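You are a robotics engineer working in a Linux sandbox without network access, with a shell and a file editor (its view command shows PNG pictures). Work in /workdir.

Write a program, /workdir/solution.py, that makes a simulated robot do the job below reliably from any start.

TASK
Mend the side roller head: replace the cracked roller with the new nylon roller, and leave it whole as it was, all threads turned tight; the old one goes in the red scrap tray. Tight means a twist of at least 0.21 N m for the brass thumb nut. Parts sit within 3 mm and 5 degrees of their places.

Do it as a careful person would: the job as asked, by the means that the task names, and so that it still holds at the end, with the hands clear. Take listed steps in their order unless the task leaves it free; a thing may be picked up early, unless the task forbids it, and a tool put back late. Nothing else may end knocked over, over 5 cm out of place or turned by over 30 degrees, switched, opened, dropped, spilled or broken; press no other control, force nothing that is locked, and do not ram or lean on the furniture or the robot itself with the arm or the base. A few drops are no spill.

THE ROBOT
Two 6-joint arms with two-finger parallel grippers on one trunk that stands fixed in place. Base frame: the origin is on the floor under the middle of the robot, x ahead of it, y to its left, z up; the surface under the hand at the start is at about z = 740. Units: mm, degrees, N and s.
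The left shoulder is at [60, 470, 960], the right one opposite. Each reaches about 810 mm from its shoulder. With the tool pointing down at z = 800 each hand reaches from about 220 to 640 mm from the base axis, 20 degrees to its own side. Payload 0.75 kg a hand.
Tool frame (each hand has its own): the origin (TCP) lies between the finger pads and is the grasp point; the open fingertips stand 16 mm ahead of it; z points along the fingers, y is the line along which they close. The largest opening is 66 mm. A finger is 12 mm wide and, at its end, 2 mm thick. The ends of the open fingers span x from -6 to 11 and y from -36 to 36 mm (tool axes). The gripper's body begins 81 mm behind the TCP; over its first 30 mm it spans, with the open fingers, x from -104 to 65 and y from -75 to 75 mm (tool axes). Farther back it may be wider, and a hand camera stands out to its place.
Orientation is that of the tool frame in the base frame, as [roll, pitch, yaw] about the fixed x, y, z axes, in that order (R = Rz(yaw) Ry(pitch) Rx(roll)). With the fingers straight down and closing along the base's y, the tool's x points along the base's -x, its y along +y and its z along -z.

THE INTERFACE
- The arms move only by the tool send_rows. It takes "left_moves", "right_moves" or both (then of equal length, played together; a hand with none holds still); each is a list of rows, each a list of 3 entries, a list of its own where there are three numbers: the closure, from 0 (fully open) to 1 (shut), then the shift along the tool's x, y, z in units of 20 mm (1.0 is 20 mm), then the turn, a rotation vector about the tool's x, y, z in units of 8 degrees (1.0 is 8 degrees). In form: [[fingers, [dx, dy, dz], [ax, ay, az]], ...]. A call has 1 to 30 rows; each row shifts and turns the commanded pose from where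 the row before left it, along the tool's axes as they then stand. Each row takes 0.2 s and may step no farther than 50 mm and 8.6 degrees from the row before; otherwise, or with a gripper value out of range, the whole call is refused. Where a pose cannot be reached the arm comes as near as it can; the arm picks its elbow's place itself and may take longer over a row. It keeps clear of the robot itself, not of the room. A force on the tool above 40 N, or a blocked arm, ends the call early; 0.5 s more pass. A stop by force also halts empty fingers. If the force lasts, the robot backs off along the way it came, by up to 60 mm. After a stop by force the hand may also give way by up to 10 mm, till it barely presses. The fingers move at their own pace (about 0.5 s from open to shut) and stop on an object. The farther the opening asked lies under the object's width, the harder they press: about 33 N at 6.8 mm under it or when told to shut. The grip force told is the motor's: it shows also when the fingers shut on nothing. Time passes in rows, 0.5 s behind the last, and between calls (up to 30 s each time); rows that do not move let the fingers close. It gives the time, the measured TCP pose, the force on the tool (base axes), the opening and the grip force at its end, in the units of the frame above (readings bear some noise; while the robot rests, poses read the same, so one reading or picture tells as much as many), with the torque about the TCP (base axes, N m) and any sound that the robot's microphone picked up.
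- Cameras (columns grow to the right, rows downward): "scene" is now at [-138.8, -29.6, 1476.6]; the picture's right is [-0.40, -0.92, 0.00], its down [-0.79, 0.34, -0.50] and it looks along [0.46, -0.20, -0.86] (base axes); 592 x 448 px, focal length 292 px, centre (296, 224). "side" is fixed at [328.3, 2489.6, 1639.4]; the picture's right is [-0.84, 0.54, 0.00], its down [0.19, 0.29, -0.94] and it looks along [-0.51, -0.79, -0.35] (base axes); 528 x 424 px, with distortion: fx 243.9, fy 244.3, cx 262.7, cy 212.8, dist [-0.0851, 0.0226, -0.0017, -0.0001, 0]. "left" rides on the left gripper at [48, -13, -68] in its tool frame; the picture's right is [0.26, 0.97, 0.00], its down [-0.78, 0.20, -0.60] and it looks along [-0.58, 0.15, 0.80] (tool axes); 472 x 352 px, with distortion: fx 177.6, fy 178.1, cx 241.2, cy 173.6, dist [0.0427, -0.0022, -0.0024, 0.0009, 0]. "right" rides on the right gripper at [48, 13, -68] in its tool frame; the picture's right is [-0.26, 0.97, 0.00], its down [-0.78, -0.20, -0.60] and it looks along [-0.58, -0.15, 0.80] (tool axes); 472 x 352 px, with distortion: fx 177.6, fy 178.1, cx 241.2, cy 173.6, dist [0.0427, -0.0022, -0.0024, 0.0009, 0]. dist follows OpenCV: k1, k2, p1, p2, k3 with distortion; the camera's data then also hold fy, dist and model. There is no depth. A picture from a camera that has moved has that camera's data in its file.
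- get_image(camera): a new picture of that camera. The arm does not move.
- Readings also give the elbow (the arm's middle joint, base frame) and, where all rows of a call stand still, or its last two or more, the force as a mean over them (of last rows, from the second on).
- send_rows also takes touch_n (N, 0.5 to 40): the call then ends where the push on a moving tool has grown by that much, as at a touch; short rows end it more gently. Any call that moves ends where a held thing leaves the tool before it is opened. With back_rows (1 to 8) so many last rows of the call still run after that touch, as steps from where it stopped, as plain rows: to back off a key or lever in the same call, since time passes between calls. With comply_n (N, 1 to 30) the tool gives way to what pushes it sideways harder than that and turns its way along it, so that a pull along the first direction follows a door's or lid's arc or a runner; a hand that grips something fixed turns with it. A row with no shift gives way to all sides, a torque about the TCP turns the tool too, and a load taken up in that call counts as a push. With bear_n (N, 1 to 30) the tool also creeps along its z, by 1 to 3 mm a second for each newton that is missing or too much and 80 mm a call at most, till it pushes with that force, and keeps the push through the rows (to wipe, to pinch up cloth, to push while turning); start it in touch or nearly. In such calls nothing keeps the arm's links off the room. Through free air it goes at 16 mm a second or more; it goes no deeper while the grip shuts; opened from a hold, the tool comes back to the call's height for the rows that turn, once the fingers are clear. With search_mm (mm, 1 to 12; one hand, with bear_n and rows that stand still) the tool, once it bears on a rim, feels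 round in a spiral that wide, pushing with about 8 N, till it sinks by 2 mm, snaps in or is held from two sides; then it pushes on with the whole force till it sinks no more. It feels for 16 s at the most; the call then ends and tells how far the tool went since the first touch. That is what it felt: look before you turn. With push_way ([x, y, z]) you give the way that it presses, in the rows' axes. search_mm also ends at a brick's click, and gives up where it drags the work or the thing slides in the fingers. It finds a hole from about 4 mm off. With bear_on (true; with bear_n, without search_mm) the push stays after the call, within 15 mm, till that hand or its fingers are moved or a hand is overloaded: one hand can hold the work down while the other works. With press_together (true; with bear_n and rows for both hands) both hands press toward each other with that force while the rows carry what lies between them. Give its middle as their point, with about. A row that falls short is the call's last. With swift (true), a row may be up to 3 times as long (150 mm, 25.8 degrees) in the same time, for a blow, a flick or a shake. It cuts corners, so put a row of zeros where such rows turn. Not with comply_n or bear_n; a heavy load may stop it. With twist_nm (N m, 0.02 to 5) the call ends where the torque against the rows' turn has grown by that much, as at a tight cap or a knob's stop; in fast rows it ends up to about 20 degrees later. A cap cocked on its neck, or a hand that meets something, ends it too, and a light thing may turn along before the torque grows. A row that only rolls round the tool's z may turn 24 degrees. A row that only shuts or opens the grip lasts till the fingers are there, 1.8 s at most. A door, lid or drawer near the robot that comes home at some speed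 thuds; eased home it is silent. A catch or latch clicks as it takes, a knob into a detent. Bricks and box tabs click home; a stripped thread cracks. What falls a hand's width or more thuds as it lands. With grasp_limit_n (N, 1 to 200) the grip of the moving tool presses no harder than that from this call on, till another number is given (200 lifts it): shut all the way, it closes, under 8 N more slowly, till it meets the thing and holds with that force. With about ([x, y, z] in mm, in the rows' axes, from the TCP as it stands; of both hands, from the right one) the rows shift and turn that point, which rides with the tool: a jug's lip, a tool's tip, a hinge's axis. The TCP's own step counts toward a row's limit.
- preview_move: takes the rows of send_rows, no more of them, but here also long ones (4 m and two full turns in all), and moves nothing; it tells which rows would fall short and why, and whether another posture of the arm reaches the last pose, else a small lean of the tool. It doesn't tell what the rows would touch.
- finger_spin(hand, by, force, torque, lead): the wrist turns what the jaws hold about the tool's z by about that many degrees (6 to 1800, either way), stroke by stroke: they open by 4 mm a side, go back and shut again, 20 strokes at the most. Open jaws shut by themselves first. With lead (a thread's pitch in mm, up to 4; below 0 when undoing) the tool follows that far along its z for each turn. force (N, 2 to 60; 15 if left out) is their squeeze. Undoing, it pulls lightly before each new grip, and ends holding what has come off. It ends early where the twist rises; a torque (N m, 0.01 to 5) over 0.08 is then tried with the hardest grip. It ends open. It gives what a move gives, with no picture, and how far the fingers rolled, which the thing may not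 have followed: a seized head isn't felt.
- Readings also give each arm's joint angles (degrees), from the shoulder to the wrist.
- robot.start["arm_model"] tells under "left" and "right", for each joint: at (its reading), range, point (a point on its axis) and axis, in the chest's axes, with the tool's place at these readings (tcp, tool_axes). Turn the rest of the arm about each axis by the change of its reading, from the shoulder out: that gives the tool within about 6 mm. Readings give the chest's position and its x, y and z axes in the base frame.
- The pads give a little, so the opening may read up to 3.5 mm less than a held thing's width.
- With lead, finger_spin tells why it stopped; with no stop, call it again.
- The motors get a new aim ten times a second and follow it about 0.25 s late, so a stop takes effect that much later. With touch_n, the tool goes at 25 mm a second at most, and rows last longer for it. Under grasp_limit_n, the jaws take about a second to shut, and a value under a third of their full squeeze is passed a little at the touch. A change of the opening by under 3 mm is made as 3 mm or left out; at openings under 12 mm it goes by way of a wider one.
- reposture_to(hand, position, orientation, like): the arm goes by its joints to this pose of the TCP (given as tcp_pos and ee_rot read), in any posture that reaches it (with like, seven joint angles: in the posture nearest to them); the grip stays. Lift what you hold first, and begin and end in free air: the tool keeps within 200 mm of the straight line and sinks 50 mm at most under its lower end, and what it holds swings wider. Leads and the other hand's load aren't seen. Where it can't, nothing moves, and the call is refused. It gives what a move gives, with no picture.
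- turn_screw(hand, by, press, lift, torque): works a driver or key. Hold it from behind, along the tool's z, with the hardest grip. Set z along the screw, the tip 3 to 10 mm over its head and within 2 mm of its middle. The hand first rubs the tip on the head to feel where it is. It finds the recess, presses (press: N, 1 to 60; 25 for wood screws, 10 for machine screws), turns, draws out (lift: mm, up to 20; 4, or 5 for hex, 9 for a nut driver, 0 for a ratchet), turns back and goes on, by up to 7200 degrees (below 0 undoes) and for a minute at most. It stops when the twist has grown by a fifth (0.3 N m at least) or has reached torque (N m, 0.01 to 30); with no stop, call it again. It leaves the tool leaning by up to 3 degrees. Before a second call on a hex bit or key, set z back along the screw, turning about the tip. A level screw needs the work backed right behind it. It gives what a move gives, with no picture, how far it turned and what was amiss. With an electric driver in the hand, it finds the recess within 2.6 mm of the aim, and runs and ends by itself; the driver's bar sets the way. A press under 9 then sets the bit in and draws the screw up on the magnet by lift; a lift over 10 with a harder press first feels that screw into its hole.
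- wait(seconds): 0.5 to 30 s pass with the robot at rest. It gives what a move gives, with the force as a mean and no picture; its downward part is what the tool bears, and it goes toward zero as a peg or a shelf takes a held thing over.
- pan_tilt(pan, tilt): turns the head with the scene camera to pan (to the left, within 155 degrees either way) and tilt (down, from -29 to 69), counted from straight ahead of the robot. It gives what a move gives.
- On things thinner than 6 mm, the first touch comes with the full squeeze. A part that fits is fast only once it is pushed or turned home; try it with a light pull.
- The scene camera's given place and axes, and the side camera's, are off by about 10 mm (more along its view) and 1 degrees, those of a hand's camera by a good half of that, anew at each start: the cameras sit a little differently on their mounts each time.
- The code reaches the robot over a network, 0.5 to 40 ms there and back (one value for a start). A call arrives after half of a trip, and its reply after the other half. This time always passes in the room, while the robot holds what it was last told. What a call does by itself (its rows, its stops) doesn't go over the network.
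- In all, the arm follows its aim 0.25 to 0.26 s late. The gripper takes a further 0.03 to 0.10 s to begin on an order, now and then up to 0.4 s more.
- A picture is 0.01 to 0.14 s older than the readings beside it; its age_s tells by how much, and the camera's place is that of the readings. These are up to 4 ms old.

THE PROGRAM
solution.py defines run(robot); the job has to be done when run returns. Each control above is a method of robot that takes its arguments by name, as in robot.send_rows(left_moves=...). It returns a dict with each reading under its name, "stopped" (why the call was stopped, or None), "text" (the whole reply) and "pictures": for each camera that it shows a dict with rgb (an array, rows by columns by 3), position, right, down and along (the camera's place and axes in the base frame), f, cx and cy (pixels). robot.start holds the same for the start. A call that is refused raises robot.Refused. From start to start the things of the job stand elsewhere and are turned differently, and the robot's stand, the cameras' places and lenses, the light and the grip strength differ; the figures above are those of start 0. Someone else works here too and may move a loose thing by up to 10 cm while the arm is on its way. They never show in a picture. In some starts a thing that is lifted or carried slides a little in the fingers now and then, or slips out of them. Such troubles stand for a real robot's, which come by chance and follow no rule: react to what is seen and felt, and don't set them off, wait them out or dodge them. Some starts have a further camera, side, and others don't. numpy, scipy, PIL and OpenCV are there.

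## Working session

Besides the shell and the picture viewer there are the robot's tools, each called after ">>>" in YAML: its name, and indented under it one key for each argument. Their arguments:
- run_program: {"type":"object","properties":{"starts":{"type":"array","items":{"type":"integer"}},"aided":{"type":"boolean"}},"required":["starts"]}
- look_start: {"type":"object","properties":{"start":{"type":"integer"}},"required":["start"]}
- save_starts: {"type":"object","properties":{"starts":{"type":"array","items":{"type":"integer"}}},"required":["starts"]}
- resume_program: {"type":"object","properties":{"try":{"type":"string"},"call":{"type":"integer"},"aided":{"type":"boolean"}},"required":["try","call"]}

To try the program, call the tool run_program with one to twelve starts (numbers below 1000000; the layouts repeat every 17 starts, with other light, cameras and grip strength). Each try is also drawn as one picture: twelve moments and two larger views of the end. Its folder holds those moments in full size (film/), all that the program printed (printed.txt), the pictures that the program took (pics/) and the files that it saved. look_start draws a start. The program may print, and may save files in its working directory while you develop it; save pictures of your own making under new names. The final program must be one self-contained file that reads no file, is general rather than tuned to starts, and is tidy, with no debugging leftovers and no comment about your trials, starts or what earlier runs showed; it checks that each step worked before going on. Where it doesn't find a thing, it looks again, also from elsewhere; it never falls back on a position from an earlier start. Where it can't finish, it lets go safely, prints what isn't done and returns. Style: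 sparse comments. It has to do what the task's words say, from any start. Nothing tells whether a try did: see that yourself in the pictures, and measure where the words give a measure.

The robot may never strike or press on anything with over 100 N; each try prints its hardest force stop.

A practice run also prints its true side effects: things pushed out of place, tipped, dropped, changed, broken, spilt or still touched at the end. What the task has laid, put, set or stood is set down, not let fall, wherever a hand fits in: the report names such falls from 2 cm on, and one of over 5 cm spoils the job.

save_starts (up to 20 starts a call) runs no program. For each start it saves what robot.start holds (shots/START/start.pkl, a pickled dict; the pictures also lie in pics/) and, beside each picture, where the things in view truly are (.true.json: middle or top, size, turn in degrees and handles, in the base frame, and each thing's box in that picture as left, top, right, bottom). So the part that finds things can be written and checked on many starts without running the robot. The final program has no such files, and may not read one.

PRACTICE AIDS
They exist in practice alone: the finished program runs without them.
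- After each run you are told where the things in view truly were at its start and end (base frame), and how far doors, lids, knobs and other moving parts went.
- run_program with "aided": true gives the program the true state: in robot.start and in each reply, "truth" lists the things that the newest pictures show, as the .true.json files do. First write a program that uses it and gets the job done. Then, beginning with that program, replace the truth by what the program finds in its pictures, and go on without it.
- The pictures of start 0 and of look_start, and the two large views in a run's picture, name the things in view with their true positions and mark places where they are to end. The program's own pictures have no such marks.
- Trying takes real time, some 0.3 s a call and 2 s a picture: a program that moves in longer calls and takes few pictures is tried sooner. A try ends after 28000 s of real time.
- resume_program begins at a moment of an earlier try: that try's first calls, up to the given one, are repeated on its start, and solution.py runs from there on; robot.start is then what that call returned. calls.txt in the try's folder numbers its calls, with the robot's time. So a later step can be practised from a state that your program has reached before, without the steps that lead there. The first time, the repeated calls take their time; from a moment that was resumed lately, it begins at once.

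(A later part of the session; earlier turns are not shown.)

```bash
cd /workdir; cat src/a_geo.py; ls runs | tail -30
```

```text
"""Replace the cracked roller of the side roller head.

Units are mm and degrees. Places are kept in the head's frame: its origin lies on the bench under
the middle post, y runs along the row of posts, z points up. The arms read their own pose only
roughly, so each one keeps a model of its errors and corrects it from its hand camera.
"""
from functools import cached_property
from itertools import combinations, product

import cv2
import numpy as np
from scipy.ndimage import map_coordinates

UP = np.array([0., 0., 1.])
BENCH_Z = 740.


class Failed(Exception):
    """A step has not worked."""


# ---------------------------------------------------------------- geometry

def rot(v):
    return cv2.Rodrigues(np.radians(np.array(v, float)))[0]


def rotvec(R):
    s = np.array([R[2, 1] - R[1, 2], R[0, 2] - R[2, 0], R[1, 0] - R[0, 1]]) / 2
    angle = np.arctan2(np.linalg.norm(s), (np.trace(R) - 1) / 2)
    return np.degrees(angle * unit(s) if angle < 3.1 else cv2.Rodrigues(R)[0].ravel())


def frame(R=np.eye(3), p=(0, 0, 0)):
    T = np.eye(4)
    T[:3, :3], T[:3, 3] = R, p
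    return T


def shift(x=0., y=0., z=0.):
    return frame(p=(x, y, z))


def yawed(angle):
    return frame(rot([0, 0, angle]))


def bearing(v):
    return np.degrees(np.arctan2(v[1], v[0]))


def wrapped(angle, period=360):
    return (angle + period / 2) % period - period / 2


def apart(A, B):
    return np.hypot(*(A - B)[:2, 3])


def upright(T):
    return shift(*T[:3, 3]) @ yawed(bearing(T[:, 0]))


def inv(T):
    return frame(T[:3, :3].T, -T[:3, :3].T @ T[:3, 3])


def apply(T, points):
    return np.asarray(points, float) @ T[:3, :3].T + T[:3, 3]


def unit(v):
    return v / np.maximum(np.linalg.norm(v, axis=-1, keepdims=True), 1e-12)


def twist(x):
    return frame(rot(x[3:]), x[:3])


def untwist(T):
    return np.r_[T[:3, 3], rotvec(T[:3, :3])]


def turn_about(point, v):
    R = rot(v)
    return frame(R, point - R @ point)


def gap(A, B):
    """Shift and turn from pose A to pose B, in the axes that both are given in."""
    return np.r_[B[:3, 3] - A[:3, 3], rotvec(B[:3, :3] @ A[:3, :3].T)]


def nudge(T, d):
    return frame(rot(d[3:]) @ T[:3, :3], T[:3, 3] + d[:3])


def from_axes(axes, p):
    U, _, V = np.linalg.svd(np.array(axes, float).T)
    return frame(U @ V, p)


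def tilt(T):
    return np.degrees(np.arccos(np.clip(T[2, 2], -1, 1)))


def spread(*sigmas):
    return np.diag(np.square(np.array(sigmas, float)))


# ---------------------------------------------------------------- shapes

def circle(r, z):
    a = np.linspace(0, 2 * np.pi, int(np.clip(np.pi * r, 20, 72)), endpoint=False)
    return np.c_[r * np.cos(a), r * np.sin(a), z + 0 * a], np.c_[-np.sin(a), np.cos(a), 0 * a]


class Box:
    def __init__(self, lo, hi, holes=()):
        self.lo, self.hi, self.holes = np.array(lo, float), np.array(hi, float), holes
        self.profile = np.array([(hi[0], lo[2]), (hi[0], hi[2])], float)

    def outline(self, eye):
        """Points and tangents of the edges that face the eye."""
        points, tangents = [], []
        for x, r in self.holes:
            p, t = circle(r, self.hi[2] * (eye[2] > 0))
            points.append(p + [x, 0, 0])
            tangents.append(t)
        for a in range(3):
            b, c = (a + 1) % 3, (a + 2) % 3
            n = max(1, int((self.hi[a] - self.lo[a]) / 3))
            for pb, sb in ((self.lo[b], -1), (self.hi[b], 1)):
                for pc, sc in ((self.lo[c], -1), (self.hi[c], 1)):
                    if (eye[b] - pb) * sb > 0 or (eye[c] - pc) * sc > 0:
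                        p = np.empty((n, 3))
                        p[:, a] = self.lo[a] + (np.arange(n) + .5) / n * (self.hi[a] - self.lo[a])
                        p[:, b], p[:, c] = pb, pc
                        points.append(p)
                        tangents.append(np.tile(np.eye(3)[a], (n, 1)))
        return np.vstack(points), np.vstack(tangents)

    def hit(self, eye, rays, shrink):
        """Distance at which each ray enters the shape."""
        rays = np.where(abs(rays) < 1e-9, 1e-9, rays)
        a, b = (self.lo + shrink - eye) / rays, (self.hi - shrink - eye) / rays
        near, far = np.minimum(a, b).max(1), np.maximum(a, b).min(1)
        return np.where((near < far) & (near > 0), near, np.inf)

    def distance(self, points):
        return np.linalg.norm(points - np.clip(points, self.lo, self.hi), axis=1)


class Lathe:
    """A turned shape: its profile of (r, z) from the foot up, and the circles that show as edges."""

    def __init__(self, profile, circles):
        self.profile, self.circles = np.array(profile, float), circles
        r, height = self.profile.max(0)
        self.lo, self.hi = np.array([-r, -r, 0]), np.array([r, r, height])
        self.bands = [(a, b) for a, b in zip(self.profile, self.profile[1:]) if b[1] > a[1]]

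    def outline(self, eye):
        parts = [circle(r, z) for r, z in self.circles]
        for (a, b), (c, d) in zip([(np.zeros(2), self.profile[0])] + self.bands, self.bands):
            if np.allclose(b, c) and tuple(b) not in self.circles:
                p, t = circle(*b)
                out = unit(p * [1, 1, 0])
                faces = [((out * e[1] - UP * e[0]) * (eye - p)).sum(1) > 0 for e in (b - a, d - c)]
                parts.append((p[faces[0] != faces[1]], t[faces[0] != faces[1]]))
        far, way = np.hypot(eye[0], eye[1]), np.arctan2(eye[1], eye[0])
        for a, b in self.bands:
            e = unit(b - a)
            cos = (e[1] * a[0] - e[0] * (a[1] - eye[2])) / (e[1] * far + 1e-9)
            if abs(cos) < 1:
                n = max(1, int(np.linalg.norm(b - a) / 2))
                r, z = (a + (np.arange(n)[:, None] + .5) / n * (b - a)).T
                for angle in (way + np.arccos(cos), way - np.arccos(cos)):
                    out = np.array([np.cos(angle), np.sin(angle), 0])
                    parts.append((r[:, None] * out + z[:, None] * UP, np.tile(e[0] * out + e[1] * UP, (n, 1))))
        return np.vstack([p for p, _ in parts]), np.vstack([t for _, t in parts])

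    def hit(self, eye, rays, shrink):
        best = np.full(len(rays), np.inf)
        dz = np.where(abs(rays[:, 2]) < 1e-6, 1e-6, rays[:, 2])
        for a, b in self.bands:
            k = (b[0] - a[0]) / (b[1] - a[1])
            r = a[0] - shrink + k * (eye[2] - a[1])
            ends = [(z - eye[2]) / dz for z in (a[1] + shrink * (k == 0), b[1] - shrink * (k == 0))]
            t0, t1 = np.minimum(*ends), np.maximum(*ends)
            A = rays[:, 0] ** 2 + rays[:, 1] ** 2 - (k * dz) ** 2 + 1e-12
            B = rays[:, :2] @ eye[:2] - r * k * dz
            C = eye[:2] @ eye[:2] - r * r
            root = (-B - np.sqrt(np.maximum(B * B - A * C, 0))) / A
            through_wall = np.where((B * B > A * C) & (root >= t0) & (root <= t1), root, np.inf)
            t = np.where(A * t0 * t0 + 2 * B * t0 + C < 0, t0, through_wall)
            best = np.minimum(best, np.where(t > 0, t, np.inf))
        return best

    def distance(self, points):
        out = np.hypot(points[:, 0], points[:, 1]) - self.hi[0]
        return np.hypot(np.maximum(out, 0), points[:, 2] - np.clip(points[:, 2], 0, self.hi[2]))


def lying(shape, angle):
    """The pose of a shape tipped over by the angle: its middle above the origin, its lowest point at z = 0."""
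    R = rot([0, angle, 0])
    return frame(R, [-R[0, 2] * shape.hi[2] / 2, 0, (shape.profile @ [abs(R[2, 0]), -R[2, 2]]).max()])


def middle(shape, pose):
    return apply(pose, (shape.lo + shape.hi) / 2)


def clearance(points, bodies):
    return min(shape.distance(apply(inv(pose), points)).min() for shape, pose in bodies)


POSTS = {-85: 119, 0: 105, 85: 119}
BASE = Box((-42, -130, 0), (42, 130, 16))
BAR = Box((-110, -14, 0), (110, 14, 12), [(x, 4.6) for x in POSTS])
NUT = Lathe([(7, 0), (7, 5), (14.6, 5), (14.6, 16)], [(4.3, 0), (14.6, 5), (14.6, 16), (4.3, 16)])
STEEL = Lathe([(19.2, 0), (19.2, 16), (22.9, 16), (22.9, 28)], [(8, 0), (19.2, 0), (22.9, 16), (22.9, 28), (8, 28)])
NYLON = Lathe([(28, 0), (28, 12), (26.9, 15), (24.4, 20), (21.8, 25), (20.6, 30), (20, 35), (19.6, 40)],
              [(8, 0), (28, 0), (19.6, 40), (8, 40)])
AXLES = [(Lathe([(14, 16), (14, 24), (7.5, 24), (7.5, 91.5), (6, 93), (4, 93), (4, top - 1.6), (2.8, top - .4)],
                [(14, 24), (2.8, top - .4)]), shift(0, y)) for y, top in POSTS.items()]
069_start84
069_start86
069_start89
070_start84
071_start82
072_start81
073_start150
073_start151
073_start152
073_start153
073_start154
073_start155
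073_start156
073_start157
073_start158
073_start159
073_start160
073_start161
074_start150
074_start153
075_start153
076_start150
077_start85
077_start87
077_start88
077_start90
077_start91
077_start92
077_start93
077_start94
```

```bash
cd /workdir; ls runs/077_start93 | head -30; cat src/c_arm.py; cat dev/harness.py dev/patch.py dev/stress.py dev/flow.py
```

```text
calls.txt
film
film.png
job0.pkl
job1.pkl
job10.pkl
job11.pkl
job2.pkl
job2_69.pkl
job3.pkl
job3_145.pkl
job4.pkl
job4_190.pkl
job4_228.pkl
job5.pkl
job6.pkl
job7.pkl
job8.pkl
job9.pkl
log.pkl
out.txt
pics
printed.txt
solution.py
v019.jpg
v021.jpg
v026.jpg
v028.jpg
v031.jpg
v033.jpg


# ---------------------------------------------------------------- arms

JOINTS = [0, 1, 3, 4, 5, 6]
FRICTION = np.array([.08, .5, .2, .1, .1, .1])
OFFSETS = (1.2, 1.5, 2.5, 3, 3, 2)
WOBBLE = (.7, .7, .7, .2, .2, .15)
SPAN = 594.
PLAY = spread(*np.ones(6), *np.zeros(12))
STILL = np.zeros(6)


def pointing(lean):
    """The tool's turn in an upright frame: down, with its back leaning toward that frame's x."""
    return frame(rot([0, lean, 0]) @ rot([180, 0, 0]))


def lean_in(held):
    """The tool's lean in the frame of a part that has this pose in the tool."""
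    return np.degrees(np.arctan2(-held[0, 2], -held[2, 2]))


class Arm:
    """One arm. Poses that go in and out are those of the true tool, in the head's frame."""

    def __init__(self, robot, side):
        self.robot, self.side = robot, side
        start, model = robot.start, robot.start['arm_model'][side]
        self.chest = from_axes(start['chest axes'], start['chest position'])
        self.axes = unit(np.array(model['axis'])[JOINTS])
        self.points, self.zero, self.limits = (np.array(model[k])[JOINTS] for k in ('point', 'at', 'range'))
        self.tool = from_axes(model['tool_axes'], model['tcp'])
        self.closure, self.lag = 0., np.zeros(6)
        self.load = self.held = self.pinch = self.taken_at = self.tried = None
        self.head, self.errors = shift(z=BENCH_Z), np.zeros(12)
        self.cov = spread(*OFFSETS, *WOBBLE, 1e-3, 1e-3, 3, .3, .3, 1e-3)
        self.note(start)
        self.seen_at = self.q
        self.given = self.mount = inv(self.kinematics(self.q)[0]) @ View(start['pictures'][side], 0).read

    def note(self, reply):
        self.reply, side = reply, self.side
        r, p, y = reply[side + '_ee_rot']
        read = frame(rot([0, 0, y]) @ rot([0, p, 0]) @ rot([r, 0, 0]), reply[side + '_tcp_pos'])
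        self.q = self.solve(read, np.array(reply[side + '_joint angles'])[JOINTS])
        self.width = reply[side + '_width']

    def kinematics(self, q):
        T, axes, points = self.chest, [], []
        for axis, point, angle in zip(self.axes, self.points, q - self.zero):
            axes.append(T[:3, :3] @ axis)
            points.append(apply(T, point))
            T = T @ turn_about(point, axis * angle)
        T, axes = T @ self.tool, np.array(axes)
        return T, np.vstack([np.radians(np.cross(axes, T[:3, 3] - points)).T, axes.T])

    def solve(self, goal, q):
        for _ in range(30):
            T, J = self.kinematics(q)
            d = gap(T, goal)
            if abs(d).max() < .005:
                break
            step = np.linalg.solve(J.T @ J + 1e-4 * np.eye(6), J.T @ d)
            q = q + step / max(1, abs(step).max() / 15)
        return q

    def pose(self, q=None, errors=None):
        errors = self.errors if errors is None else errors
        return inv(self.head) @ nudge(self.kinematics((self.q if q is None else q) + errors[:6])[0], errors[6:])

    def joints(self, pose, near):
        q = self.solve(nudge(self.head @ pose, -self.errors[6:]), near + self.errors[:6]) - self.errors[:6]
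        inside = (q > self.limits[:, 0]).all() and (q < self.limits[:, 1]).all()
        if not inside or abs(gap(self.pose(q), pose)).max() > .5:
            raise Failed(f'the {self.side} arm does not reach {pose[:3, 3].round()}')
        return q

    def shoulder(self):
        return apply(inv(self.head) @ self.chest, self.points[1])

    def stretch(self, pose):
        wrist = apply(inv(self.tool), self.points[4])
        return np.linalg.norm(apply(pose, wrist) - self.shoulder())

    def suits(self, pose):
        """Whether the arm takes the pose with its elbow and wrist well bent and no joint near its stop."""
        if not 265 < self.stretch(pose) <= SPAN:
            return False
        try:
            q = self.joints(pose, self.zero * [1, 1, 1, 0, 1, 0])
        except Failed:
            return False
        return q[1] < 65 and abs(q[3]) < 95 and 25 < q[4] < 118 and abs(q[5]) < 160

    def within_reach(self, pose):
        """The pose, shifted toward the shoulder or away from it as far as the arm's length demands."""
        step = 3 * unit((self.shoulder() - pose[:3, 3])[:2])
        for _ in range(150):
            stretch = self.stretch(pose)
            if 255 < stretch < SPAN - 5:
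                break
            pose = shift(*step * np.sign(stretch - 400)) @ pose
        return pose

    def facing(self, point):
        """An upright frame at the point whose x axis points to the shoulder."""
        return shift(*point) @ yawed(bearing(self.shoulder() - point))

    def vantage(self, point, distance, lean=20):
        return self.within_reach(self.facing(point) @ pointing(lean) @ shift(z=-distance))

    def lean_for(self, part, pose, height):
        """The least lean with which the arm holds the part at that height over the pose."""
        above = shift(z=height - pose[2, 3]) @ pose
        return next((lean for lean in range(46) if self.stretch(above @ part.grasp(lean)) <= SPAN), 90)

    # ---- seeing

    def look(self):
        view = View(self.robot.get_image(camera=self.side)['pictures'][self.side], self.width)
        view.q = self.q = self.solve(view.read @ inv(self.given), self.q)
        view.hide_fingers(self.mount)
        return view

    def camera(self, view, errors=None):
        return self.pose(view.q, errors) @ self.mount

    def expect(self, view):
        """Let the local part of the error model fade; give the head's pose in the camera and its slopes."""
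        keep = np.exp(-np.linalg.norm((view.q - self.seen_at) / (12, 12, 20, 30, 30, 80)))
        fade = np.r_[np.ones(6), np.full(6, keep), np.ones(6)]
        self.errors, self.cov, self.seen_at = self.errors * fade[:12], self.cov * np.outer(fade, fade), view.q
        self.cov[6:12, 6:12] += spread(*WOBBLE) * (1 - keep ** 2 * .9)
        camera = self.camera(view)
        A = [untwist(camera @ inv(self.camera(view, self.errors + d))) * 100 for d in np.eye(12) / 100]
        return inv(camera), np.c_[np.array(A).T, np.eye(6)]

    def learn(self, x, cov, A):
        """Take in that the head shows twisted by x from where it was expected, with covariance cov."""
        S = A @ self.cov @ A.T
        gain = self.cov @ A.T @ np.linalg.inv(S)
        step = gain @ x
        self.errors, self.head = self.errors + step[:12], self.head @ twist(step[12:])
        self.cov = self.cov - gain @ (S - cov) @ gain.T

    def anchor(self, view, T):
        """Take the head to stand where this picture has it, at pose T in the camera."""
        found = upright(self.camera(view) @ T)
        self.head = self.head @ shift(z=-found[2, 3]) @ found
        self.cov[12:, 12:] += spread(40, 40, 0, 0, 0, 10)
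        expected, A = self.expect(view)
        self.learn(untwist(inv(expected) @ T), spread(2, 2, 3, .7, .7, .5), A)

    # ---- moving

    def rows(self, rows, **options):
        """Send rows of (shift, turn) in the tool's axes. True if the move was stopped early."""
        moves = [[self.closure, (np.array(d[:3]) / 20).tolist(), (np.array(d[3:]) / 8).tolist()] for d in rows]
        for i in range(0, len(moves), 30):
            self.note(self.robot.send_rows(**{self.side + '_moves': moves[i:i + 30]}, **options))
            stopped = ''.join(str(why or '') for key, why in self.reply.items() if key.startswith('stopped'))
            if stopped:
                self.lag = np.zeros(6)
            if 'left the tool' in stopped or self.load and self.width < self.pinch - 7:
                raise Failed(f'a part has slipped in the {self.side} hand')
            if stopped:
                return True
        return False

    def steps(self, aims):
        """The rows that lead from the first set of joint angles through the others."""
        poses, rows = [self.kinematics(q)[0] for q in aims], []
        for before, after in zip(poses, poses[1:]):
            d = untwist(inv(before) @ after)
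            n = int(max(np.linalg.norm(d[:3]) / 49, np.linalg.norm(d[3:]) / 8.5)) + 1
            rows += [np.r_[d[:3] @ rot(d[3:] * i / n), d[3:]] / n for i in range(n)]
        return rows

    def follow(self, poses, lead=5, origin=None, first=(), **options):
        """Run through the poses, one a row, leading each joint by its friction. True if stopped early.

        With an origin the rows count from there and take no notice of the readings."""
        q, lag = self.q if origin is None else self.joints(origin, self.q), self.lag
        aims = [q + lag]
        for pose in poses:
            before, q = q, self.joints(pose, q)
            lag = np.clip(lag + (q - before) * lead, -FRICTION, FRICTION)
            aims.append(q + lag)
        if self.rows(list(first) + self.steps(aims), **options):
            return True
        behind = aims[-1] - self.q
        behind[1] += (behind[2] - lag[2]) / 2
        stuck = (abs(aims[-1] - aims[0]) < 3 * FRICTION) & (origin is None)
        self.lag = np.where(stuck, np.clip(behind, -FRICTION, FRICTION), lag)
        return False

    def split(self, pose):
        """Position, lean and roll of a pose. The roll counts from where the wrist is in the middle of its range."""
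        lean = unit(np.cross(pose[:3, 2], UP)) * tilt(pose @ pointing(0))
        ahead = bearing(self.shoulder() - pose[:3, 3]) % 360
        return np.r_[pose[:3, 3], lean[:2], ahead + wrapped(bearing(rot(-lean) @ pose[:3, 0]) - ahead)]

    def between(self, start, goal, step):
        """Poses in even steps from the start to the goal, both included."""
        a, b = self.split(start), self.split(goal)
        n = int(max(np.linalg.norm((b - a)[:3]) / step, np.linalg.norm((b - a)[3:]) / 7)) + 1
        return [frame(rot([*c[3:5], 0]), c[:3]) @ yawed(c[5]) @ pointing(0) for c in np.linspace(a, b, n + 1)]

    def go(self, *goals, step=25., **options):
        """Move through the goals; the hand leans a little for one that lies just too far. True if stopped early."""
        poses = [self.pose()]
        for goal in goals:
            while SPAN + 8 < self.stretch(goal) < SPAN + 35:
                goal = turn_about(apply(goal, [0, 0, 10]), self.facing(goal[:3, 3])[:3, 1] / 2) @ goal
            poses += self.between(poses[-1], goal, step)[1:]
        return self.follow(poses[1:], **options)

    def tip(self):
        return self.held if self.load else shift(z=16)

    def fine_rates(self, q):
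        """Elbow and wrist rates for a unit shift of the tip along x, y and z and a unit turn about the vertical."""
        here = self.pose(q) @ self.tip()
        J = np.array([gap(here, self.pose(q + d) @ self.tip()) * 100 for d in np.eye(6)[2:] / 100]).T
        return np.vstack([np.zeros((2, 4)), np.linalg.inv(J[[0, 1, 2, 5]])])

    def above(self, goal, height):
        """The pose from which a glide ends at the goal with the tool as it should stand."""
        q = self.joints(goal, self.q)
        for _ in range(4):
            q = q + self.fine_rates(q)[:, 2] * height / 4
        return self.pose(q)

    def miss(self, goal):
        return gap(self.pose() @ self.tip(), goal @ self.tip())[[0, 1, 2, 5]]

    def trim(self, way):
        """Shift the tip a little along x, y and z and turn it about the vertical. True if stopped early.

        Waist and shoulder stick the most, so they keep still: the elbow lowers the hand, the wrist aims it."""
        step = self.fine_rates(self.q) @ way
        return self.rows(self.steps([self.q + self.lag + step * share for share in (0, .4, 1)]))

    def glide(self, goal, short=0.):
        """Come down to the goal, or to so much above it. False if something is in the way."""
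        for _ in range(16):
            x, y, z, yaw = self.miss(goal)
            if (-z < short + 1.2 or self.trim([.7 * x, .7 * y, np.clip(z + short, -5, -2), .7 * yaw])
                    or self.reply[self.side + '_ft_force'][2] > 14):
                break
        return -self.miss(goal)[2] < short + 3

    def grip(self, width):
        self.closure = float(np.clip(1 - width / 66, 0, 1))
        self.rows([STILL] * 2)
        return self.width

    def take_on(self, part, held):
        """Count the part as the load. The jaws have centred it and set it square."""
        self.load, self.held = part, shift(held[0, 3], 0, held[2, 3]) @ inv(pointing(lean_in(held)))
        self.pinch, self.taken_at, self.tried, part.on_head = self.width, self.pose(), [], False

    def pinches(self):
        return self.width > 66 * (1 - self.closure) + 4

    def holds(self, part):
        return part.width - 6 < self.width < 2 * part.shape.hi[1] + 5

    def twist_felt(self):
        return -self.kinematics(self.q)[0][:3, 2] @ self.reply[self.side + '_moment']


# ================= development harness =================
import sys, time, pickle, traceback
np.set_printoptions(precision=2, suppress=True, linewidth=220)
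LOG = []
T0 = time.time()


class Proxy:
    def __init__(s, robot):
        s._r = robot; s.start = robot.start; s.Refused = robot.Refused; s.n = 0; s.t = robot.start.get('time_s', 0); s.truth = None
        LOG.append(('start', {}, robot.start))

    def __getattr__(s, name):
        def f(**k):
            r = getattr(s._r, name)(**k); s.n += 1; s.t = r.get('time_s', s.t); s.truth = r.get('truth') or s.truth
            LOG.append((name, k, r)); return r
        return f


def dump(view, name, uv=None, agrees=None, scale=2):
    img = cv2.resize(view.rgb, None, fx=scale, fy=scale, interpolation=cv2.INTER_CUBIC)
    if uv is not None:
        for i, (u, v) in enumerate(uv):
            ok = agrees is None or agrees[i]
            cv2.circle(img, (int(round((u + .5) * scale - .5)), int(round((v + .5) * scale - .5))), 1, (0, 255, 0) if ok else (255, 0, 0), -1)
    cv2.imwrite(name + '.jpg', img[..., ::-1])


def say(*a):
    print(f'[{ROBOT.n} t={ROBOT.t:.0f} r={time.time() - T0:.0f}]', *a, flush=True)


def wrap(robot, body):
    global ROBOT
    ROBOT = Proxy(robot); old = sys.stdout; sys.stdout = open('out.txt', 'w')
    try:
        body(ROBOT)
    except Exception:
        traceback.print_exc(file=sys.stdout); print(traceback.format_exc()[-300:], file=old)
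    finally:
        sys.stdout.flush(); sys.stdout = old
        pickle.dump(LOG, open('log.pkl', 'wb'))
def patch_job(job):
    for p in job.parts + job.nylons + job.steels + job.nuts + [job.bar] + ([job.new] if hasattr(job, 'new') else []):
        ref = thumb_nut('', 85) if p.shape is NUT else tie_bar() if p.shape is BAR else steel_roller(0) if p.shape is STEEL else nylon_roller(0)
        for k in ('belt', 'sides', 'opening', 'tips', 'width'): setattr(p, k, getattr(ref, k))
        p.__dict__.setdefault('misses', [])
    for p in job.steels: p.looks = dark
    job.bar.__class__ = Bar
    for a in job.arms: a.__dict__.setdefault('pinch', a.width); a.__dict__.setdefault('tried', []); a.__dict__.setdefault('taken_at', a.pose())
    if hasattr(job, 'new') and job.new not in job.parts: job.parts.append(job.new)
    return job


# ================= drop test (practice only) =================
def drop(job,arm,part,goal,rng):
    def go(*goals,**k):
        poses=[arm.pose()]
        for g in goals: poses+=arm.between(poses[-1],g,25)[1:]
        cut=int(rng.integers(1,max(len(poses)-1,2))); axis=unit(rng.normal(size=3)*[1,part.shape is not BAR,0])*rng.uniform(0,32 if part.shape is BAR else 28)
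        P=poses[:cut+3]; q=arm.q; aims=[q]
        for i,p in enumerate(P[1:],1):
            try: q=arm.joints(p@frame(rot(axis*np.clip((i-cut+4)/4,0,1))),q)
            except Failed: pass
            aims.append(q)
        rows=arm.steps(aims); n=len(arm.steps(aims[:cut+1]))
        moves=[[arm.closure if i<n else 0.,(d[:3]/20).tolist(),(d[3:]/8).tolist()] for i,d in enumerate(rows)]+[[0.,[0,0,0],[0,0,0]]]*2
        for i in range(0,len(moves),30): arm.note(ROBOT.send_rows(**{arm.side+'_moves':moves[i:i+30]}))
        arm.closure=0.; say('DROPPED',part.name,'from',short(P[cut]@arm.held),'tilt',axis.round())
        raise Failed('test drop')
    arm.go=go
    try: job.travel(arm,goal)
    finally: del arm.go
def stress(robot):
    job,broken=pick_checkpoint(robot) if FROM and robot.start['time_s']>0 else (Job(robot),False)
    if STEP==0: save(job,0); job.attempt(loud(job,job.survey,0))
    rng=np.random.default_rng()
    for i,(name,step,part) in enumerate(job.steps()[:5],1):
        if i>=STEP: save(job,i); say('=====',name); job.attempt(loud(job,step,i),part)
    lost=set(); todo=[{'b':job.bar,'s':job.steel,'n':job.new,'r':job.nuts[0],'l':job.nuts[1]}[c] for c in PLAN]
    for i,part in enumerate(todo,20):
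        if i<STEP or part in lost: continue
        arm=job.nearer(part,part.seat); n0=[ROBOT.n]; first=[1]
        def step(part):
            if first and broken: first.pop(); raise Failed('resumed')
            if first:
                job.take(arm,part); first.pop(); n0[0]=ROBOT.n
                drop(job,arm,part,arm.within_reach(shift(z=30+part.rim-part.seat[2,3])@job.turned(arm,part,part.seat)@inv(arm.held)),rng)
            job.lay_ready(part)
        save(job,i)
        try: job.attempt(loud(job,step,i),part); say('RESULT ok',part.name,ROBOT.n-n0[0])
        except Failed as e:
            say('RESULT LOST',part.name,ROBOT.n-n0[0],e); lost.add(part)
            try: job.free_hand()
            except Failed: return
        broken=False
        if UNTIL==0: break
    say('ALL DONE')
def run(robot): wrap(robot,stress)


# ================= drops within the real flow (practice only) =================
_travel=Job.travel; RNG=np.random.default_rng(); DROPS={}; BUSY=[]; NOW=[0]
def travel_(job,arm,goal):
    if arm.load and not BUSY and DROPS.get(NOW[0],0)<1 and apart(arm.pose(),goal)>25 and RNG.random()<CHANCE and not (arm.load is job.bar and RNG.random()<.5):
        DROPS[NOW[0]]=DROPS.get(NOW[0],0)+1; BUSY.append(1)
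        try: drop(job,arm,arm.load,goal,RNG)
        finally: BUSY.pop()
    return _travel(job,arm,goal)
Job.travel=travel_
def flow(robot):
    job,broken=pick_checkpoint(robot) if FROM and robot.start['time_s']>0 else (Job(robot),False)
    if STEP==0: save(job,0); job.attempt(loud(job,job.survey,0))
    for i,(name,step,part) in enumerate(job.steps(),1):
        if i<STEP or i>=UNTIL: continue
        NOW[0]=i; n0=ROBOT.n
        if broken:
            DROPS[i]=1
            def step(*parts,real=step,first=[1]):
                if first: first.pop(); raise Failed('resumed')
                real(*parts)
        else: save(job,i)
        say('=====',name)
        try: job.attempt(loud(job,step,i),part); broken=False
        except Failed as e: say('RESULT LOST',name,ROBOT.n-n0,e); job.attempt(job.withdraw); return
        if DROPS.get(i): say('RESULT ok',name,ROBOT.n-n0)
    job.attempt(job.withdraw); say('ALL DONE')
def run(robot): wrap(robot,flow)
```

```bash
cd /workdir; for s in 85 88 90 93 94; do echo "== $s"; grep -E "DROPPED|RESULT|=====|ALL DONE" runs/077_start$s/out.txt | cut -c1-150; done; cat dev/trace.py | head -120
```

```text
== 85
[0 t=0 r=0] ===== checkpoint 0 call 0
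[22 t=26 r=27] ===== checkpoint 1 call 22
[22 t=26 r=27] ===== lay the new roller ready
[29 t=55 r=69] ===== checkpoint 2 call 29
[29 t=55 r=69] ===== take off the left thumb nut
[70 t=144 r=141] ===== checkpoint 3 call 70
[70 t=144 r=141] ===== take off the right thumb nut
[100 t=221 r=197] DROPPED right thumb nut from [ -97.9 -116.2   95.6] tilt [ 20. -16.  -0.]
[100 t=221 r=197] ===== checkpoint 3_100 call 100
[116 t=288 r=318] RESULT ok take off the right thumb nut 46
[116 t=288 r=318] ===== checkpoint 4 call 116
[116 t=288 r=318] ===== take off the tie bar
[139 t=317 r=346] ===== checkpoint 5 call 139
[139 t=317 r=346] ===== take off the steel roller
[159 t=344 r=376] ===== checkpoint 6 call 159
[159 t=344 r=376] ===== put the cracked roller in the scrap tray
[183 t=378 r=408] ===== checkpoint 7 call 183
[183 t=378 r=408] ===== fit the new roller
[194 t=394 r=423] DROPPED new nylon roller from [-96.1  58.4  83.4] tilt [-10. -13.  -0.]
[194 t=394 r=423] ===== checkpoint 7_194 call 194
[239 t=490 r=579] RESULT ok fit the new roller 56
[239 t=490 r=579] ===== checkpoint 8 call 239
[239 t=490 r=579] ===== refit the steel roller
[250 t=506 r=595] DROPPED steel roller from [-106.4 -114.4   90. ] tilt [ 6. -8.  0.]
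[250 t=506 r=595] ===== checkpoint 8_250 call 250
[304 t=631 r=825] RESULT ok refit the steel roller 65
[304 t=631 r=825] ===== checkpoint 9 call 304
[304 t=631 r=825] ===== refit the tie bar
[315 t=651 r=852] DROPPED tie bar from [-113.6 -301.6   50.7] tilt [26. -0.  0.]
[315 t=651 r=852] ===== checkpoint 9_315 call 315
[349 t=697 r=902] RESULT ok refit the tie bar 45
[349 t=697 r=902] ===== checkpoint 10 call 349
[349 t=697 r=902] ===== refit and tighten the right thumb nut
[416 t=813 r=1003] ===== checkpoint 11 call 416
[416 t=813 r=1003] ===== refit and tighten the left thumb nut
[482 t=934 r=1098] ALL DONE
== 88
[0 t=0 r=0] ===== checkpoint 0 call 0
[22 t=28 r=30] ===== checkpoint 1 call 22
[22 t=28 r=30] ===== lay the new roller ready
[29 t=58 r=77] ===== checkpoint 2 call 29
[29 t=58 r=77] ===== take off the left thumb nut
[67 t=145 r=147] ===== checkpoint 3 call 67
[67 t=145 r=147] ===== take off the right thumb nut
[97 t=224 r=204] DROPPED right thumb nut from [ -0.3 -85.1 132.3] tilt [-23.   4.   0.]
[97 t=224 r=204] ===== checkpoint 3_97 call 97
[111 t=266 r=278] RESULT ok take off the right thumb nut 44
[111 t=266 r=278] ===== checkpoint 4 call 111
[111 t=266 r=278] ===== take off the tie bar
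[132 t=294 r=304] ===== checkpoint 5 call 132
[132 t=294 r=304] ===== take off the steel roller
[146 t=314 r=322] DROPPED steel roller from [-110.  -120.    61.7] tilt [-10.   4.   0.]
[146 t=314 r=322] ===== checkpoint 5_146 call 146
[160 t=349 r=380] RESULT ok take off the steel roller 28
[160 t=349 r=380] ===== checkpoint 6 call 160
[160 t=349 r=380] ===== put the cracked roller in the scrap tray
[184 t=383 r=412] ===== checkpoint 7 call 184
[184 t=383 r=412] ===== fit the new roller
[204 t=432 r=498] DROPPED new nylon roller from [-110.3  112.6   58.2] tilt [15.  9.  0.]
[204 t=432 r=498] ===== checkpoint 7_204 call 204
[238 t=476 r=545] RESULT ok fit the new roller 54
[238 t=476 r=545] ===== checkpoint 8 call 238
[238 t=476 r=545] ===== refit the steel roller
[263 t=508 r=578] ===== checkpoint 9 call 263
[263 t=508 r=578] ===== refit the tie bar
[287 t=543 r=616] ===== checkpoint 10 call 287
[287 t=543 r=616] ===== refit and tighten the right thumb nut
[350 t=657 r=727] ===== checkpoint 11 call 350
[350 t=657 r=727] ===== refit and tighten the left thumb nut
[418 t=786 r=853] ALL DONE
== 90
[0 t=0 r=0] ===== checkpoint 0 call 0
[22 t=29 r=27] ===== checkpoint 1 call 22
[22 t=29 r=27] ===== lay the new roller ready
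[29 t=59 r=78] ===== checkpoint 2 call 29
[29 t=59 r=78] ===== take off the left thumb nut
[62 t=137 r=140] ===== checkpoint 3 call 62
[62 t=137 r=140] ===== take off the right thumb nut
[97 t=218 r=195] ===== checkpoint 4 call 97
[97 t=218 r=195] ===== take off the tie bar
[118 t=248 r=218] ===== checkpoint 5 call 118
[118 t=248 r=218] ===== take off the steel roller
[133 t=268 r=233] DROPPED steel roller from [-58.3   8.9 134.9] tilt [-9. -4.  0.]
[133 t=268 r=233] ===== checkpoint 5_133 call 133
[163 t=329 r=316] RESULT ok take off the steel roller 45
[163 t=329 r=316] ===== checkpoint 6 call 163
[163 t=329 r=316] ===== put the cracked roller in the scrap tray
[188 t=365 r=351] ===== checkpoint 7 call 188
[188 t=365 r=351] ===== fit the new roller
[199 t=384 r=368] DROPPED new nylon roller from [-44.7  90.5 134.1] tilt [26. -5. -0.]
[199 t=384 r=368] ===== checkpoint 7_199 call 199
[260 t=513 r=539] RESULT ok fit the new roller 72
[260 t=513 r=539] ===== checkpoint 8 call 260
[260 t=513 r=539] ===== refit the steel roller
[328 t=802 r=1090] ===== checkpoint 8_328 call 328
[348 t=841 r=1116] DROPPED steel roller from [-77.5 -65.4  40.9] tilt [-3.  6. -0.]
[348 t=841 r=1116] ===== checkpoint 8_348 call 348
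[382 t=882 r=1150] RESULT ok refit the steel roller 122
[382 t=882 r=1150] ===== checkpoint 9 call 382
[382 t=882 r=1150] ===== refit the tie bar
[409 t=925 r=1186] ===== checkpoint 10 call 409
[409 t=925 r=1186] ===== refit and tighten the right thumb nut
[420 t=940 r=1197] DROPPED right thumb nut from [-158.2  -64.4   50.2] tilt [ -7. -15.  -0.]
[420 t=940 r=1197] ===== checkpoint 10_420 call 420
[529 t=1147 r=1386] RESULT ok refit and tighten the right thumb nut 120
[529 t=1147 r=1386] ===== checkpoint 11 call 529
[529 t=1147 r=1386] ===== refit and tighten the left thumb nut
[540 t=1163 r=1397] DROPPED left thumb nut from [-56.2 -19.  134.2] tilt [  5. -25.   0.]
[540 t=1163 r=1397] ===== checkpoint 11_540 call 540
[637 t=1363 r=1609] RESULT ok refit and tighten the left thumb nut 108
[642 t=1371 r=1612] ALL DONE
== 93
[0 t=0 r=0] ===== checkpoint 0 call 0
[26 t=30 r=33] ===== checkpoint 1 call 26
[26 t=30 r=33] ===== lay the new roller ready
[33 t=56 r=74] ===== checkpoint 2 call 33
[33 t=56 r=74] ===== take off the left thumb nut
[69 t=139 r=139] DROPPED left thumb nut from [-55.1 142.8 134. ] tilt [-12.  -2.   0.]
[69 t=139 r=139] ===== checkpoint 2_69 call 69
[115 t=229 r=226] RESULT ok take off the left thumb nut 82
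[115 t=229 r=226] ===== checkpoint 3 call 115
[115 t=229 r=226] ===== take off the right thumb nut
[145 t=306 r=274] DROPPED right thumb nut from [ -61.3 -104.6  134.1] tilt [ 9. -6. -0.]
[145 t=306 r=274] ===== checkpoint 3_145 call 145
[175 t=373 r=375] RESULT ok take off the right thumb nut 60
[175 t=373 r=375] ===== checkpoint 4 call 175
[175 t=373 r=375] ===== take off the tie bar
[190 t=390 r=391] DROPPED tie bar from [-36.1   0.5 135.1] tilt [-3.  0.  0.]
[190 t=390 r=391] ===== checkpoint 4_190 call 190
[228 t=449 r=451] ===== checkpoint 4_228 call 228
[257 t=496 r=516] RESULT ok take off the tie bar 82
[257 t=496 r=516] ===== checkpoint 5 call 257
[257 t=496 r=516] ===== take off the steel roller
[278 t=523 r=545] ===== checkpoint 6 call 278
[278 t=523 r=545] ===== put the cracked roller in the scrap tray
[302 t=557 r=579] ===== checkpoint 7 call 302
[302 t=557 r=579] ===== fit the new roller
[333 t=606 r=634] ===== checkpoint 8 call 333
[333 t=606 r=634] ===== refit the steel roller
[363 t=648 r=688] ===== checkpoint 9 call 363
[363 t=648 r=688] ===== refit the tie bar
[390 t=689 r=739] ===== checkpoint 10 call 390
[390 t=689 r=739] ===== refit and tighten the right thumb nut
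[454 t=804 r=861] ===== checkpoint 11 call 454
[454 t=804 r=861] ===== refit and tighten the left thumb nut
[522 t=926 r=969] ALL DONE
== 94
[0 t=0 r=0] ===== checkpoint 0 call 0
[26 t=31 r=28] ===== checkpoint 1 call 26
[26 t=31 r=28] ===== lay the new roller ready
[51 t=93 r=108] ===== checkpoint 2 call 51
[51 t=93 r=108] ===== take off the left thumb nut
[83 t=172 r=163] DROPPED left thumb nut from [-28.3 114.9 134.2] tilt [-8. 19.  0.]
[83 t=172 r=163] ===== checkpoint 2_83 call 83
[139 t=483 r=848] ===== checkpoint 2_139 call 139
[187 t=775 r=1354] ===== checkpoint 2_187 call 187
[229 t=1050 r=1806] ===== checkpoint 2_229 call 229
[288 t=1181 r=1909] RESULT ok take off the left thumb nut 237
[288 t=1181 r=1909] ===== checkpoint 3 call 288
[288 t=1181 r=1909] ===== take off the right thumb nut
[318 t=1259 r=1955] ===== checkpoint 3_318 call 318
[328 t=1272 r=1966] ===== checkpoint 4 call 328
[328 t=1272 r=1966] ===== take off the tie bar
[347 t=1297 r=1984] ===== checkpoint 5 call 347
[347 t=1297 r=1984] ===== take off the steel roller
[367 t=1324 r=2003] ===== checkpoint 6 call 367
[367 t=1324 r=2003] ===== put the cracked roller in the scrap tray
[383 t=1347 r=2018] DROPPED cracked roller from [ -6.5  -7.6 135.5] tilt [0. 7. 0.]
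[383 t=1347 r=2018] ===== checkpoint 6_383 call 383
[412 t=1386 r=2046] RESULT ok put the cracked roller in the scrap tray 45
[412 t=1386 r=2046] ===== checkpoint 7 call 412
[412 t=1386 r=2046] ===== fit the new roller
[442 t=1440 r=2094] ===== checkpoint 8 call 442
[442 t=1440 r=2094] ===== refit the steel roller
[453 t=1455 r=2106] DROPPED steel roller from [-91.5 -31.4 112.7] tilt [ 11. -23.   0.]
[453 t=1455 r=2106] ===== checkpoint 8_453 call 453
[516 t=1588 r=2232] RESULT ok refit the steel roller 74
[516 t=1588 r=2232] ===== checkpoint 9 call 516
[516 t=1588 r=2232] ===== refit the tie bar
[540 t=1623 r=2260] ===== checkpoint 10 call 540
[540 t=1623 r=2260] ===== refit and tighten the right thumb nut
[551 t=1638 r=2269] DROPPED right thumb nut from [ -99.  -117.4   50.1] tilt [-12. -15.  -0.]
[551 t=1638 r=2269] ===== checkpoint 10_551 call 551
[664 t=1864 r=2453] RESULT ok refit and tighten the right thumb nut 124
[664 t=1864 r=2453] ===== checkpoint 11 call 664
[664 t=1864 r=2453] ===== refit and tighten the left thumb nut
[676 t=1884 r=2466] DROPPED left thumb nut from [-63.5 150.8 134.1] tilt [-26.  -4.   0.]
[676 t=1884 r=2466] ===== checkpoint 11_676 call 676
[715 t=1965 r=2561] ===== checkpoint 11_715 call 715
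[810 t=2143 r=2713] RESULT ok refit and tighten the left thumb nut 146
[815 t=2150 r=2717] ALL DONE


# ================= development tracing =================
import os, functools
DEPTH=[0]; FITS=[]
def short(x):
    if isinstance(x,Arm): return x.side[0].upper()
    if isinstance(x,Part): return x.name
    if callable(x): return x.__name__
    if isinstance(x,View): return 'view'+('' if getattr(x,'anchored',0) else '(free)')
    if isinstance(x,np.ndarray) and x.shape==(4,4): return str(np.round(x[:3,3],1))
    if isinstance(x,np.ndarray): return 'array'
    if isinstance(x,(float,np.floating)): return f'{x:.2f}'
    if isinstance(x,(tuple,list)): return '('+' '.join(short(y) for y in x[:3])+')'
    return str(x)
def state(arm):
    P=arm.pose(); s=f'tcp{P[:3,3].round(1)} w{arm.width}'
    if arm.load:
        Q=P@arm.held; s+=f' load{Q[:3,3].round(1)} tilt{rotvec(Q[:3,:3]@upright(Q)[:3,:3].T)[:2].round(1)}'+(f' yaw{bearing(Q[:,0]):.2f}' if arm.load.shape is BAR else '')
    return s+f" F{arm.reply[arm.side+'_ft_force']} tw{arm.twist_felt():.2f}"
def truth_of(part,arm):
    t=ROBOT.truth or []; t=t if isinstance(t,list) else t['things']
    key='brass' if part.shape is NUT else 'bar' if part.shape is BAR else 'steel' if part.shape is STEEL else 'crack' if 'crack' in part.name else 'nylon'
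    c=[(apply(inv(arm.head),a['centre']),a.get('tilt',0)) for a in t if key in a['name'] and 'centre' in a]
    return ' '.join(f'{p.round()}t{k:.0f}' for p,k in c if abs(p[0])>12 or k>5 or abs(abs(p[1])-85)>12)
def traced(cls,name,post=None):
    f=getattr(cls,name)
    def g(self,*a,**k):
        DEPTH[0]+=1
        try: r=f(self,*a,**k)
        except Exception as e:
            say(' '*DEPTH[0]+name,*map(short,a),'RAISED',type(e).__name__,e); raise
        finally: DEPTH[0]-=1
        arm=self if isinstance(self,Arm) else next((x for x in a if isinstance(x,Arm)),None)
        say(' '*DEPTH[0]+name,*map(short,a),'->',short(r),*([post(self,a,r)] if post else [state(arm)] if arm else []))
        return r
    setattr(cls,name,g)
_fit=Fit.__init__
def fit_init(self,view,T,cov,bodies,*a,**k):
    _fit(self,view,T,cov,bodies,*a,**k); self.n=len(bodies); view.__dict__.setdefault('fits',[]).append(self)
Fit.__init__=fit_init
def show(view):
    F=[f for f in view.__dict__.get('fits',[]) if f.uv is not None]; G=[f for f in F if f.quality>.5] or F[-1:]
    view.__dict__.setdefault('no',ROBOT.n)
    dump(view,f'v{view.no:03d}',np.vstack([f.uv for f in G]) if G else None,np.concatenate([f.agrees for f in G]) if G else None)
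    new=F[view.__dict__.get('told',0):]; view.told=len(F)
    return ' | '.join(f"{'head' if f.n>1 else 'part'} q{f.quality:.2f} n{f.count} x{f.x.round(1)}" for f in sorted(new,key=lambda f:-f.quality)[:3])
LAST=[None]
traced(Job,'observe',lambda j,a,r:LAST.__setitem__(0,r) or show(r))
traced(Job,'spot',lambda j,a,r:short(a[1].pose)+f' tilt{tilt(a[1].pose):.0f} TRUE '+truth_of(a[1],a[0])+' '+show(LAST[0]))
traced(Job,'sightings',lambda j,a,r:' '.join(f'tilt{tilt(p):.0f}' for p in r[:3])+' TRUE '+truth_of(a[1],a[0])+' '+show(LAST[0]))
for n in 'any_hold any_grip'.split(): traced(Job,n,lambda j,a,r:'')
traced(Job,'pose_on_post',lambda j,a,r:('' if r is None else f'tilt{tilt(r):.1f} ')+show(a[1]))
traced(Job,'find_tray',lambda j,a,r:short(j.tray))
traced(Job,'calibrate',lambda j,a,r:untwist(inv(a[0].given)@a[0].mount))
traced(Job,'find_head',lambda j,a,r:str(untwist(a[0].head))+str(a[0].errors[:6]))
for n in 'find_cracked make_handy pick_up free_hand shove close_in clasp draw_off lower set_down slip_on unscrew screw_down let_go reach_for'.split(): traced(Job,n)
traced(Arm,'glide')
for n in 'stroke tighten'.split(): traced(Strokes,n,lambda s,a,r:state(s.arm))
traced(Job,'colours_around',lambda j,a,r:f'n{len(r)} red{red(*r.T).mean():.2f}')
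_rows=Arm.rows
def rows_(self,rows,**k):
    try: return _rows(self,rows,**k)
    finally:
        r=self.reply; e={a:b for a,b in r.items() if a not in ROBOT.start and a!='truth' and 'mean' not in a and 'allow' not in a and 'so far' not in a}
        e={a:b for a,b in e.items() if not(a.startswith('stopped in') and ('touch_n' in k or 'twist_nm' in k) and 'grew' in b)}
        if e: say('      NOTE',str(e)[:330],state(self) if 'search_mm' in k else '')
Arm.rows=rows_
def save(job,i):
    arms=job.arms
    for a in arms: a.robot=None
    job.robot=None
    import copyreg
    names={id(v):k for k,v in globals().items() if isinstance(v,(Box,Lathe)) or callable(v) and k in('golden','yellowed','grey','white','dark')}
    class P(pickle.Pickler):
        def persistent_id(s,o):
            if isinstance(o,type) and o.__name__ in('Job','Arm','Part','Bar'): return o.__name__
            return names.get(id(o))
    P(open(f'job{i}.pkl','wb')).dump(job)
    for a in arms: a.robot=ROBOT
    job.robot=ROBOT; say(f'===== checkpoint {i} call {CALL0+ROBOT.n}')
def restore(path,note=True):
    class U(pickle.Unpickler):
        def persistent_load(s,k): return globals()[k]
    job=U(open('/workdir/runs/'+path,'rb')).load(); job.robot=ROBOT
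    for a in job.arms*note: a.robot=ROBOT; a.note(ROBOT.start)
    return patch_job(job)
def loud(job,step,i):
    def f(*parts):
        try: step(*parts)
        except Failed as e:
            say('FAILED TRY:',e); save(job,f'{i}_{CALL0+ROBOT.n}'); raise
    return f
def _fix102(job): job.active=job.right; job.steel.pose=shift(-256,-64)@lying(STEEL,77); job.right.closure=0.
def _fix111(job): job.active=job.right; job.bar.pose=shift(-100,-150)@yawed(90); job.bar.on_head=False; job.right.closure=0.
def _fix106(job):
    arm=job.active=job.right; arm.closure=1.; arm.take_on(job.steel,inv(job.steel.grasp(5))); job.nuts[0].pose=shift(-125,-120)
BORROW={662:('042_start102/job8.pkl',8,_fix102),331:('042_start106/job5.pkl',5,_fix106),306:('042_start111/job4.pkl',4,_fix111)}
def _fixnut(job,new):
    arm=job.active=job.left; arm.closure=1-18/66; nut=job.nuts[1]; arm.take_on(nut,inv(nut.grasp(0))); job.new.pose=shift(*new)
BORROW.update({186:('074_start153/job2.pkl',2,lambda j:_fixnut(j,(-114,136))),187:('074_start153/job2.pkl',2,lambda j:_fixnut(j,(-114,136))),175:('074_start150/job2.pkl',2,lambda j:_fixnut(j,(-122,135)))})
def pick_checkpoint(robot):
    """Sets FROM, STEP, CALL0; gives the job and whether it resumes in the middle of a step."""
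    import glob,re
    global FROM,STEP,CALL0
    best=[]; st=robot.start
    far=lambda r:sum(np.abs(np.array(r[s+'_tcp_pos'])-st[s+'_tcp_pos']).sum() for s in('left','right'))
    dirs=sum([glob.glob('/workdir/runs/'+a+'*') for a in FROM.split()],[])
    for d in dirs:
        for t,i,c in re.findall(r't=(\d+).*checkpoint (\S+) call (\d+)',open(d+'/out.txt').read()):
            if abs(float(t)-st['time_s'])<6:
                j=restore(os.path.basename(d)+f'/job{i}.pkl',False)
                best.append((round(sum(np.abs(np.array(a.reply[a.side+'_tcp_pos'])-st[a.side+'_tcp_pos']).sum() for a in j.arms)),-int(i.split('_')[0]),i,os.path.basename(d),int(c)))
    if best and min(best)[0]<15:
        e,_,i,FROM,CALL0=min(best); STEP=-_; say('resuming',FROM,i,CALL0,e)
        return restore(f'{FROM}/job{i}.pkl'),'_' in i
    if BORROW.get(round(st['time_s'])):
        path,STEP,fix=BORROW[round(st['time_s'])]; job=restore(path); fix(job); say('borrowing',path); return job,True
    for d in dirs:
        out=open(d+'/out.txt').read()
```

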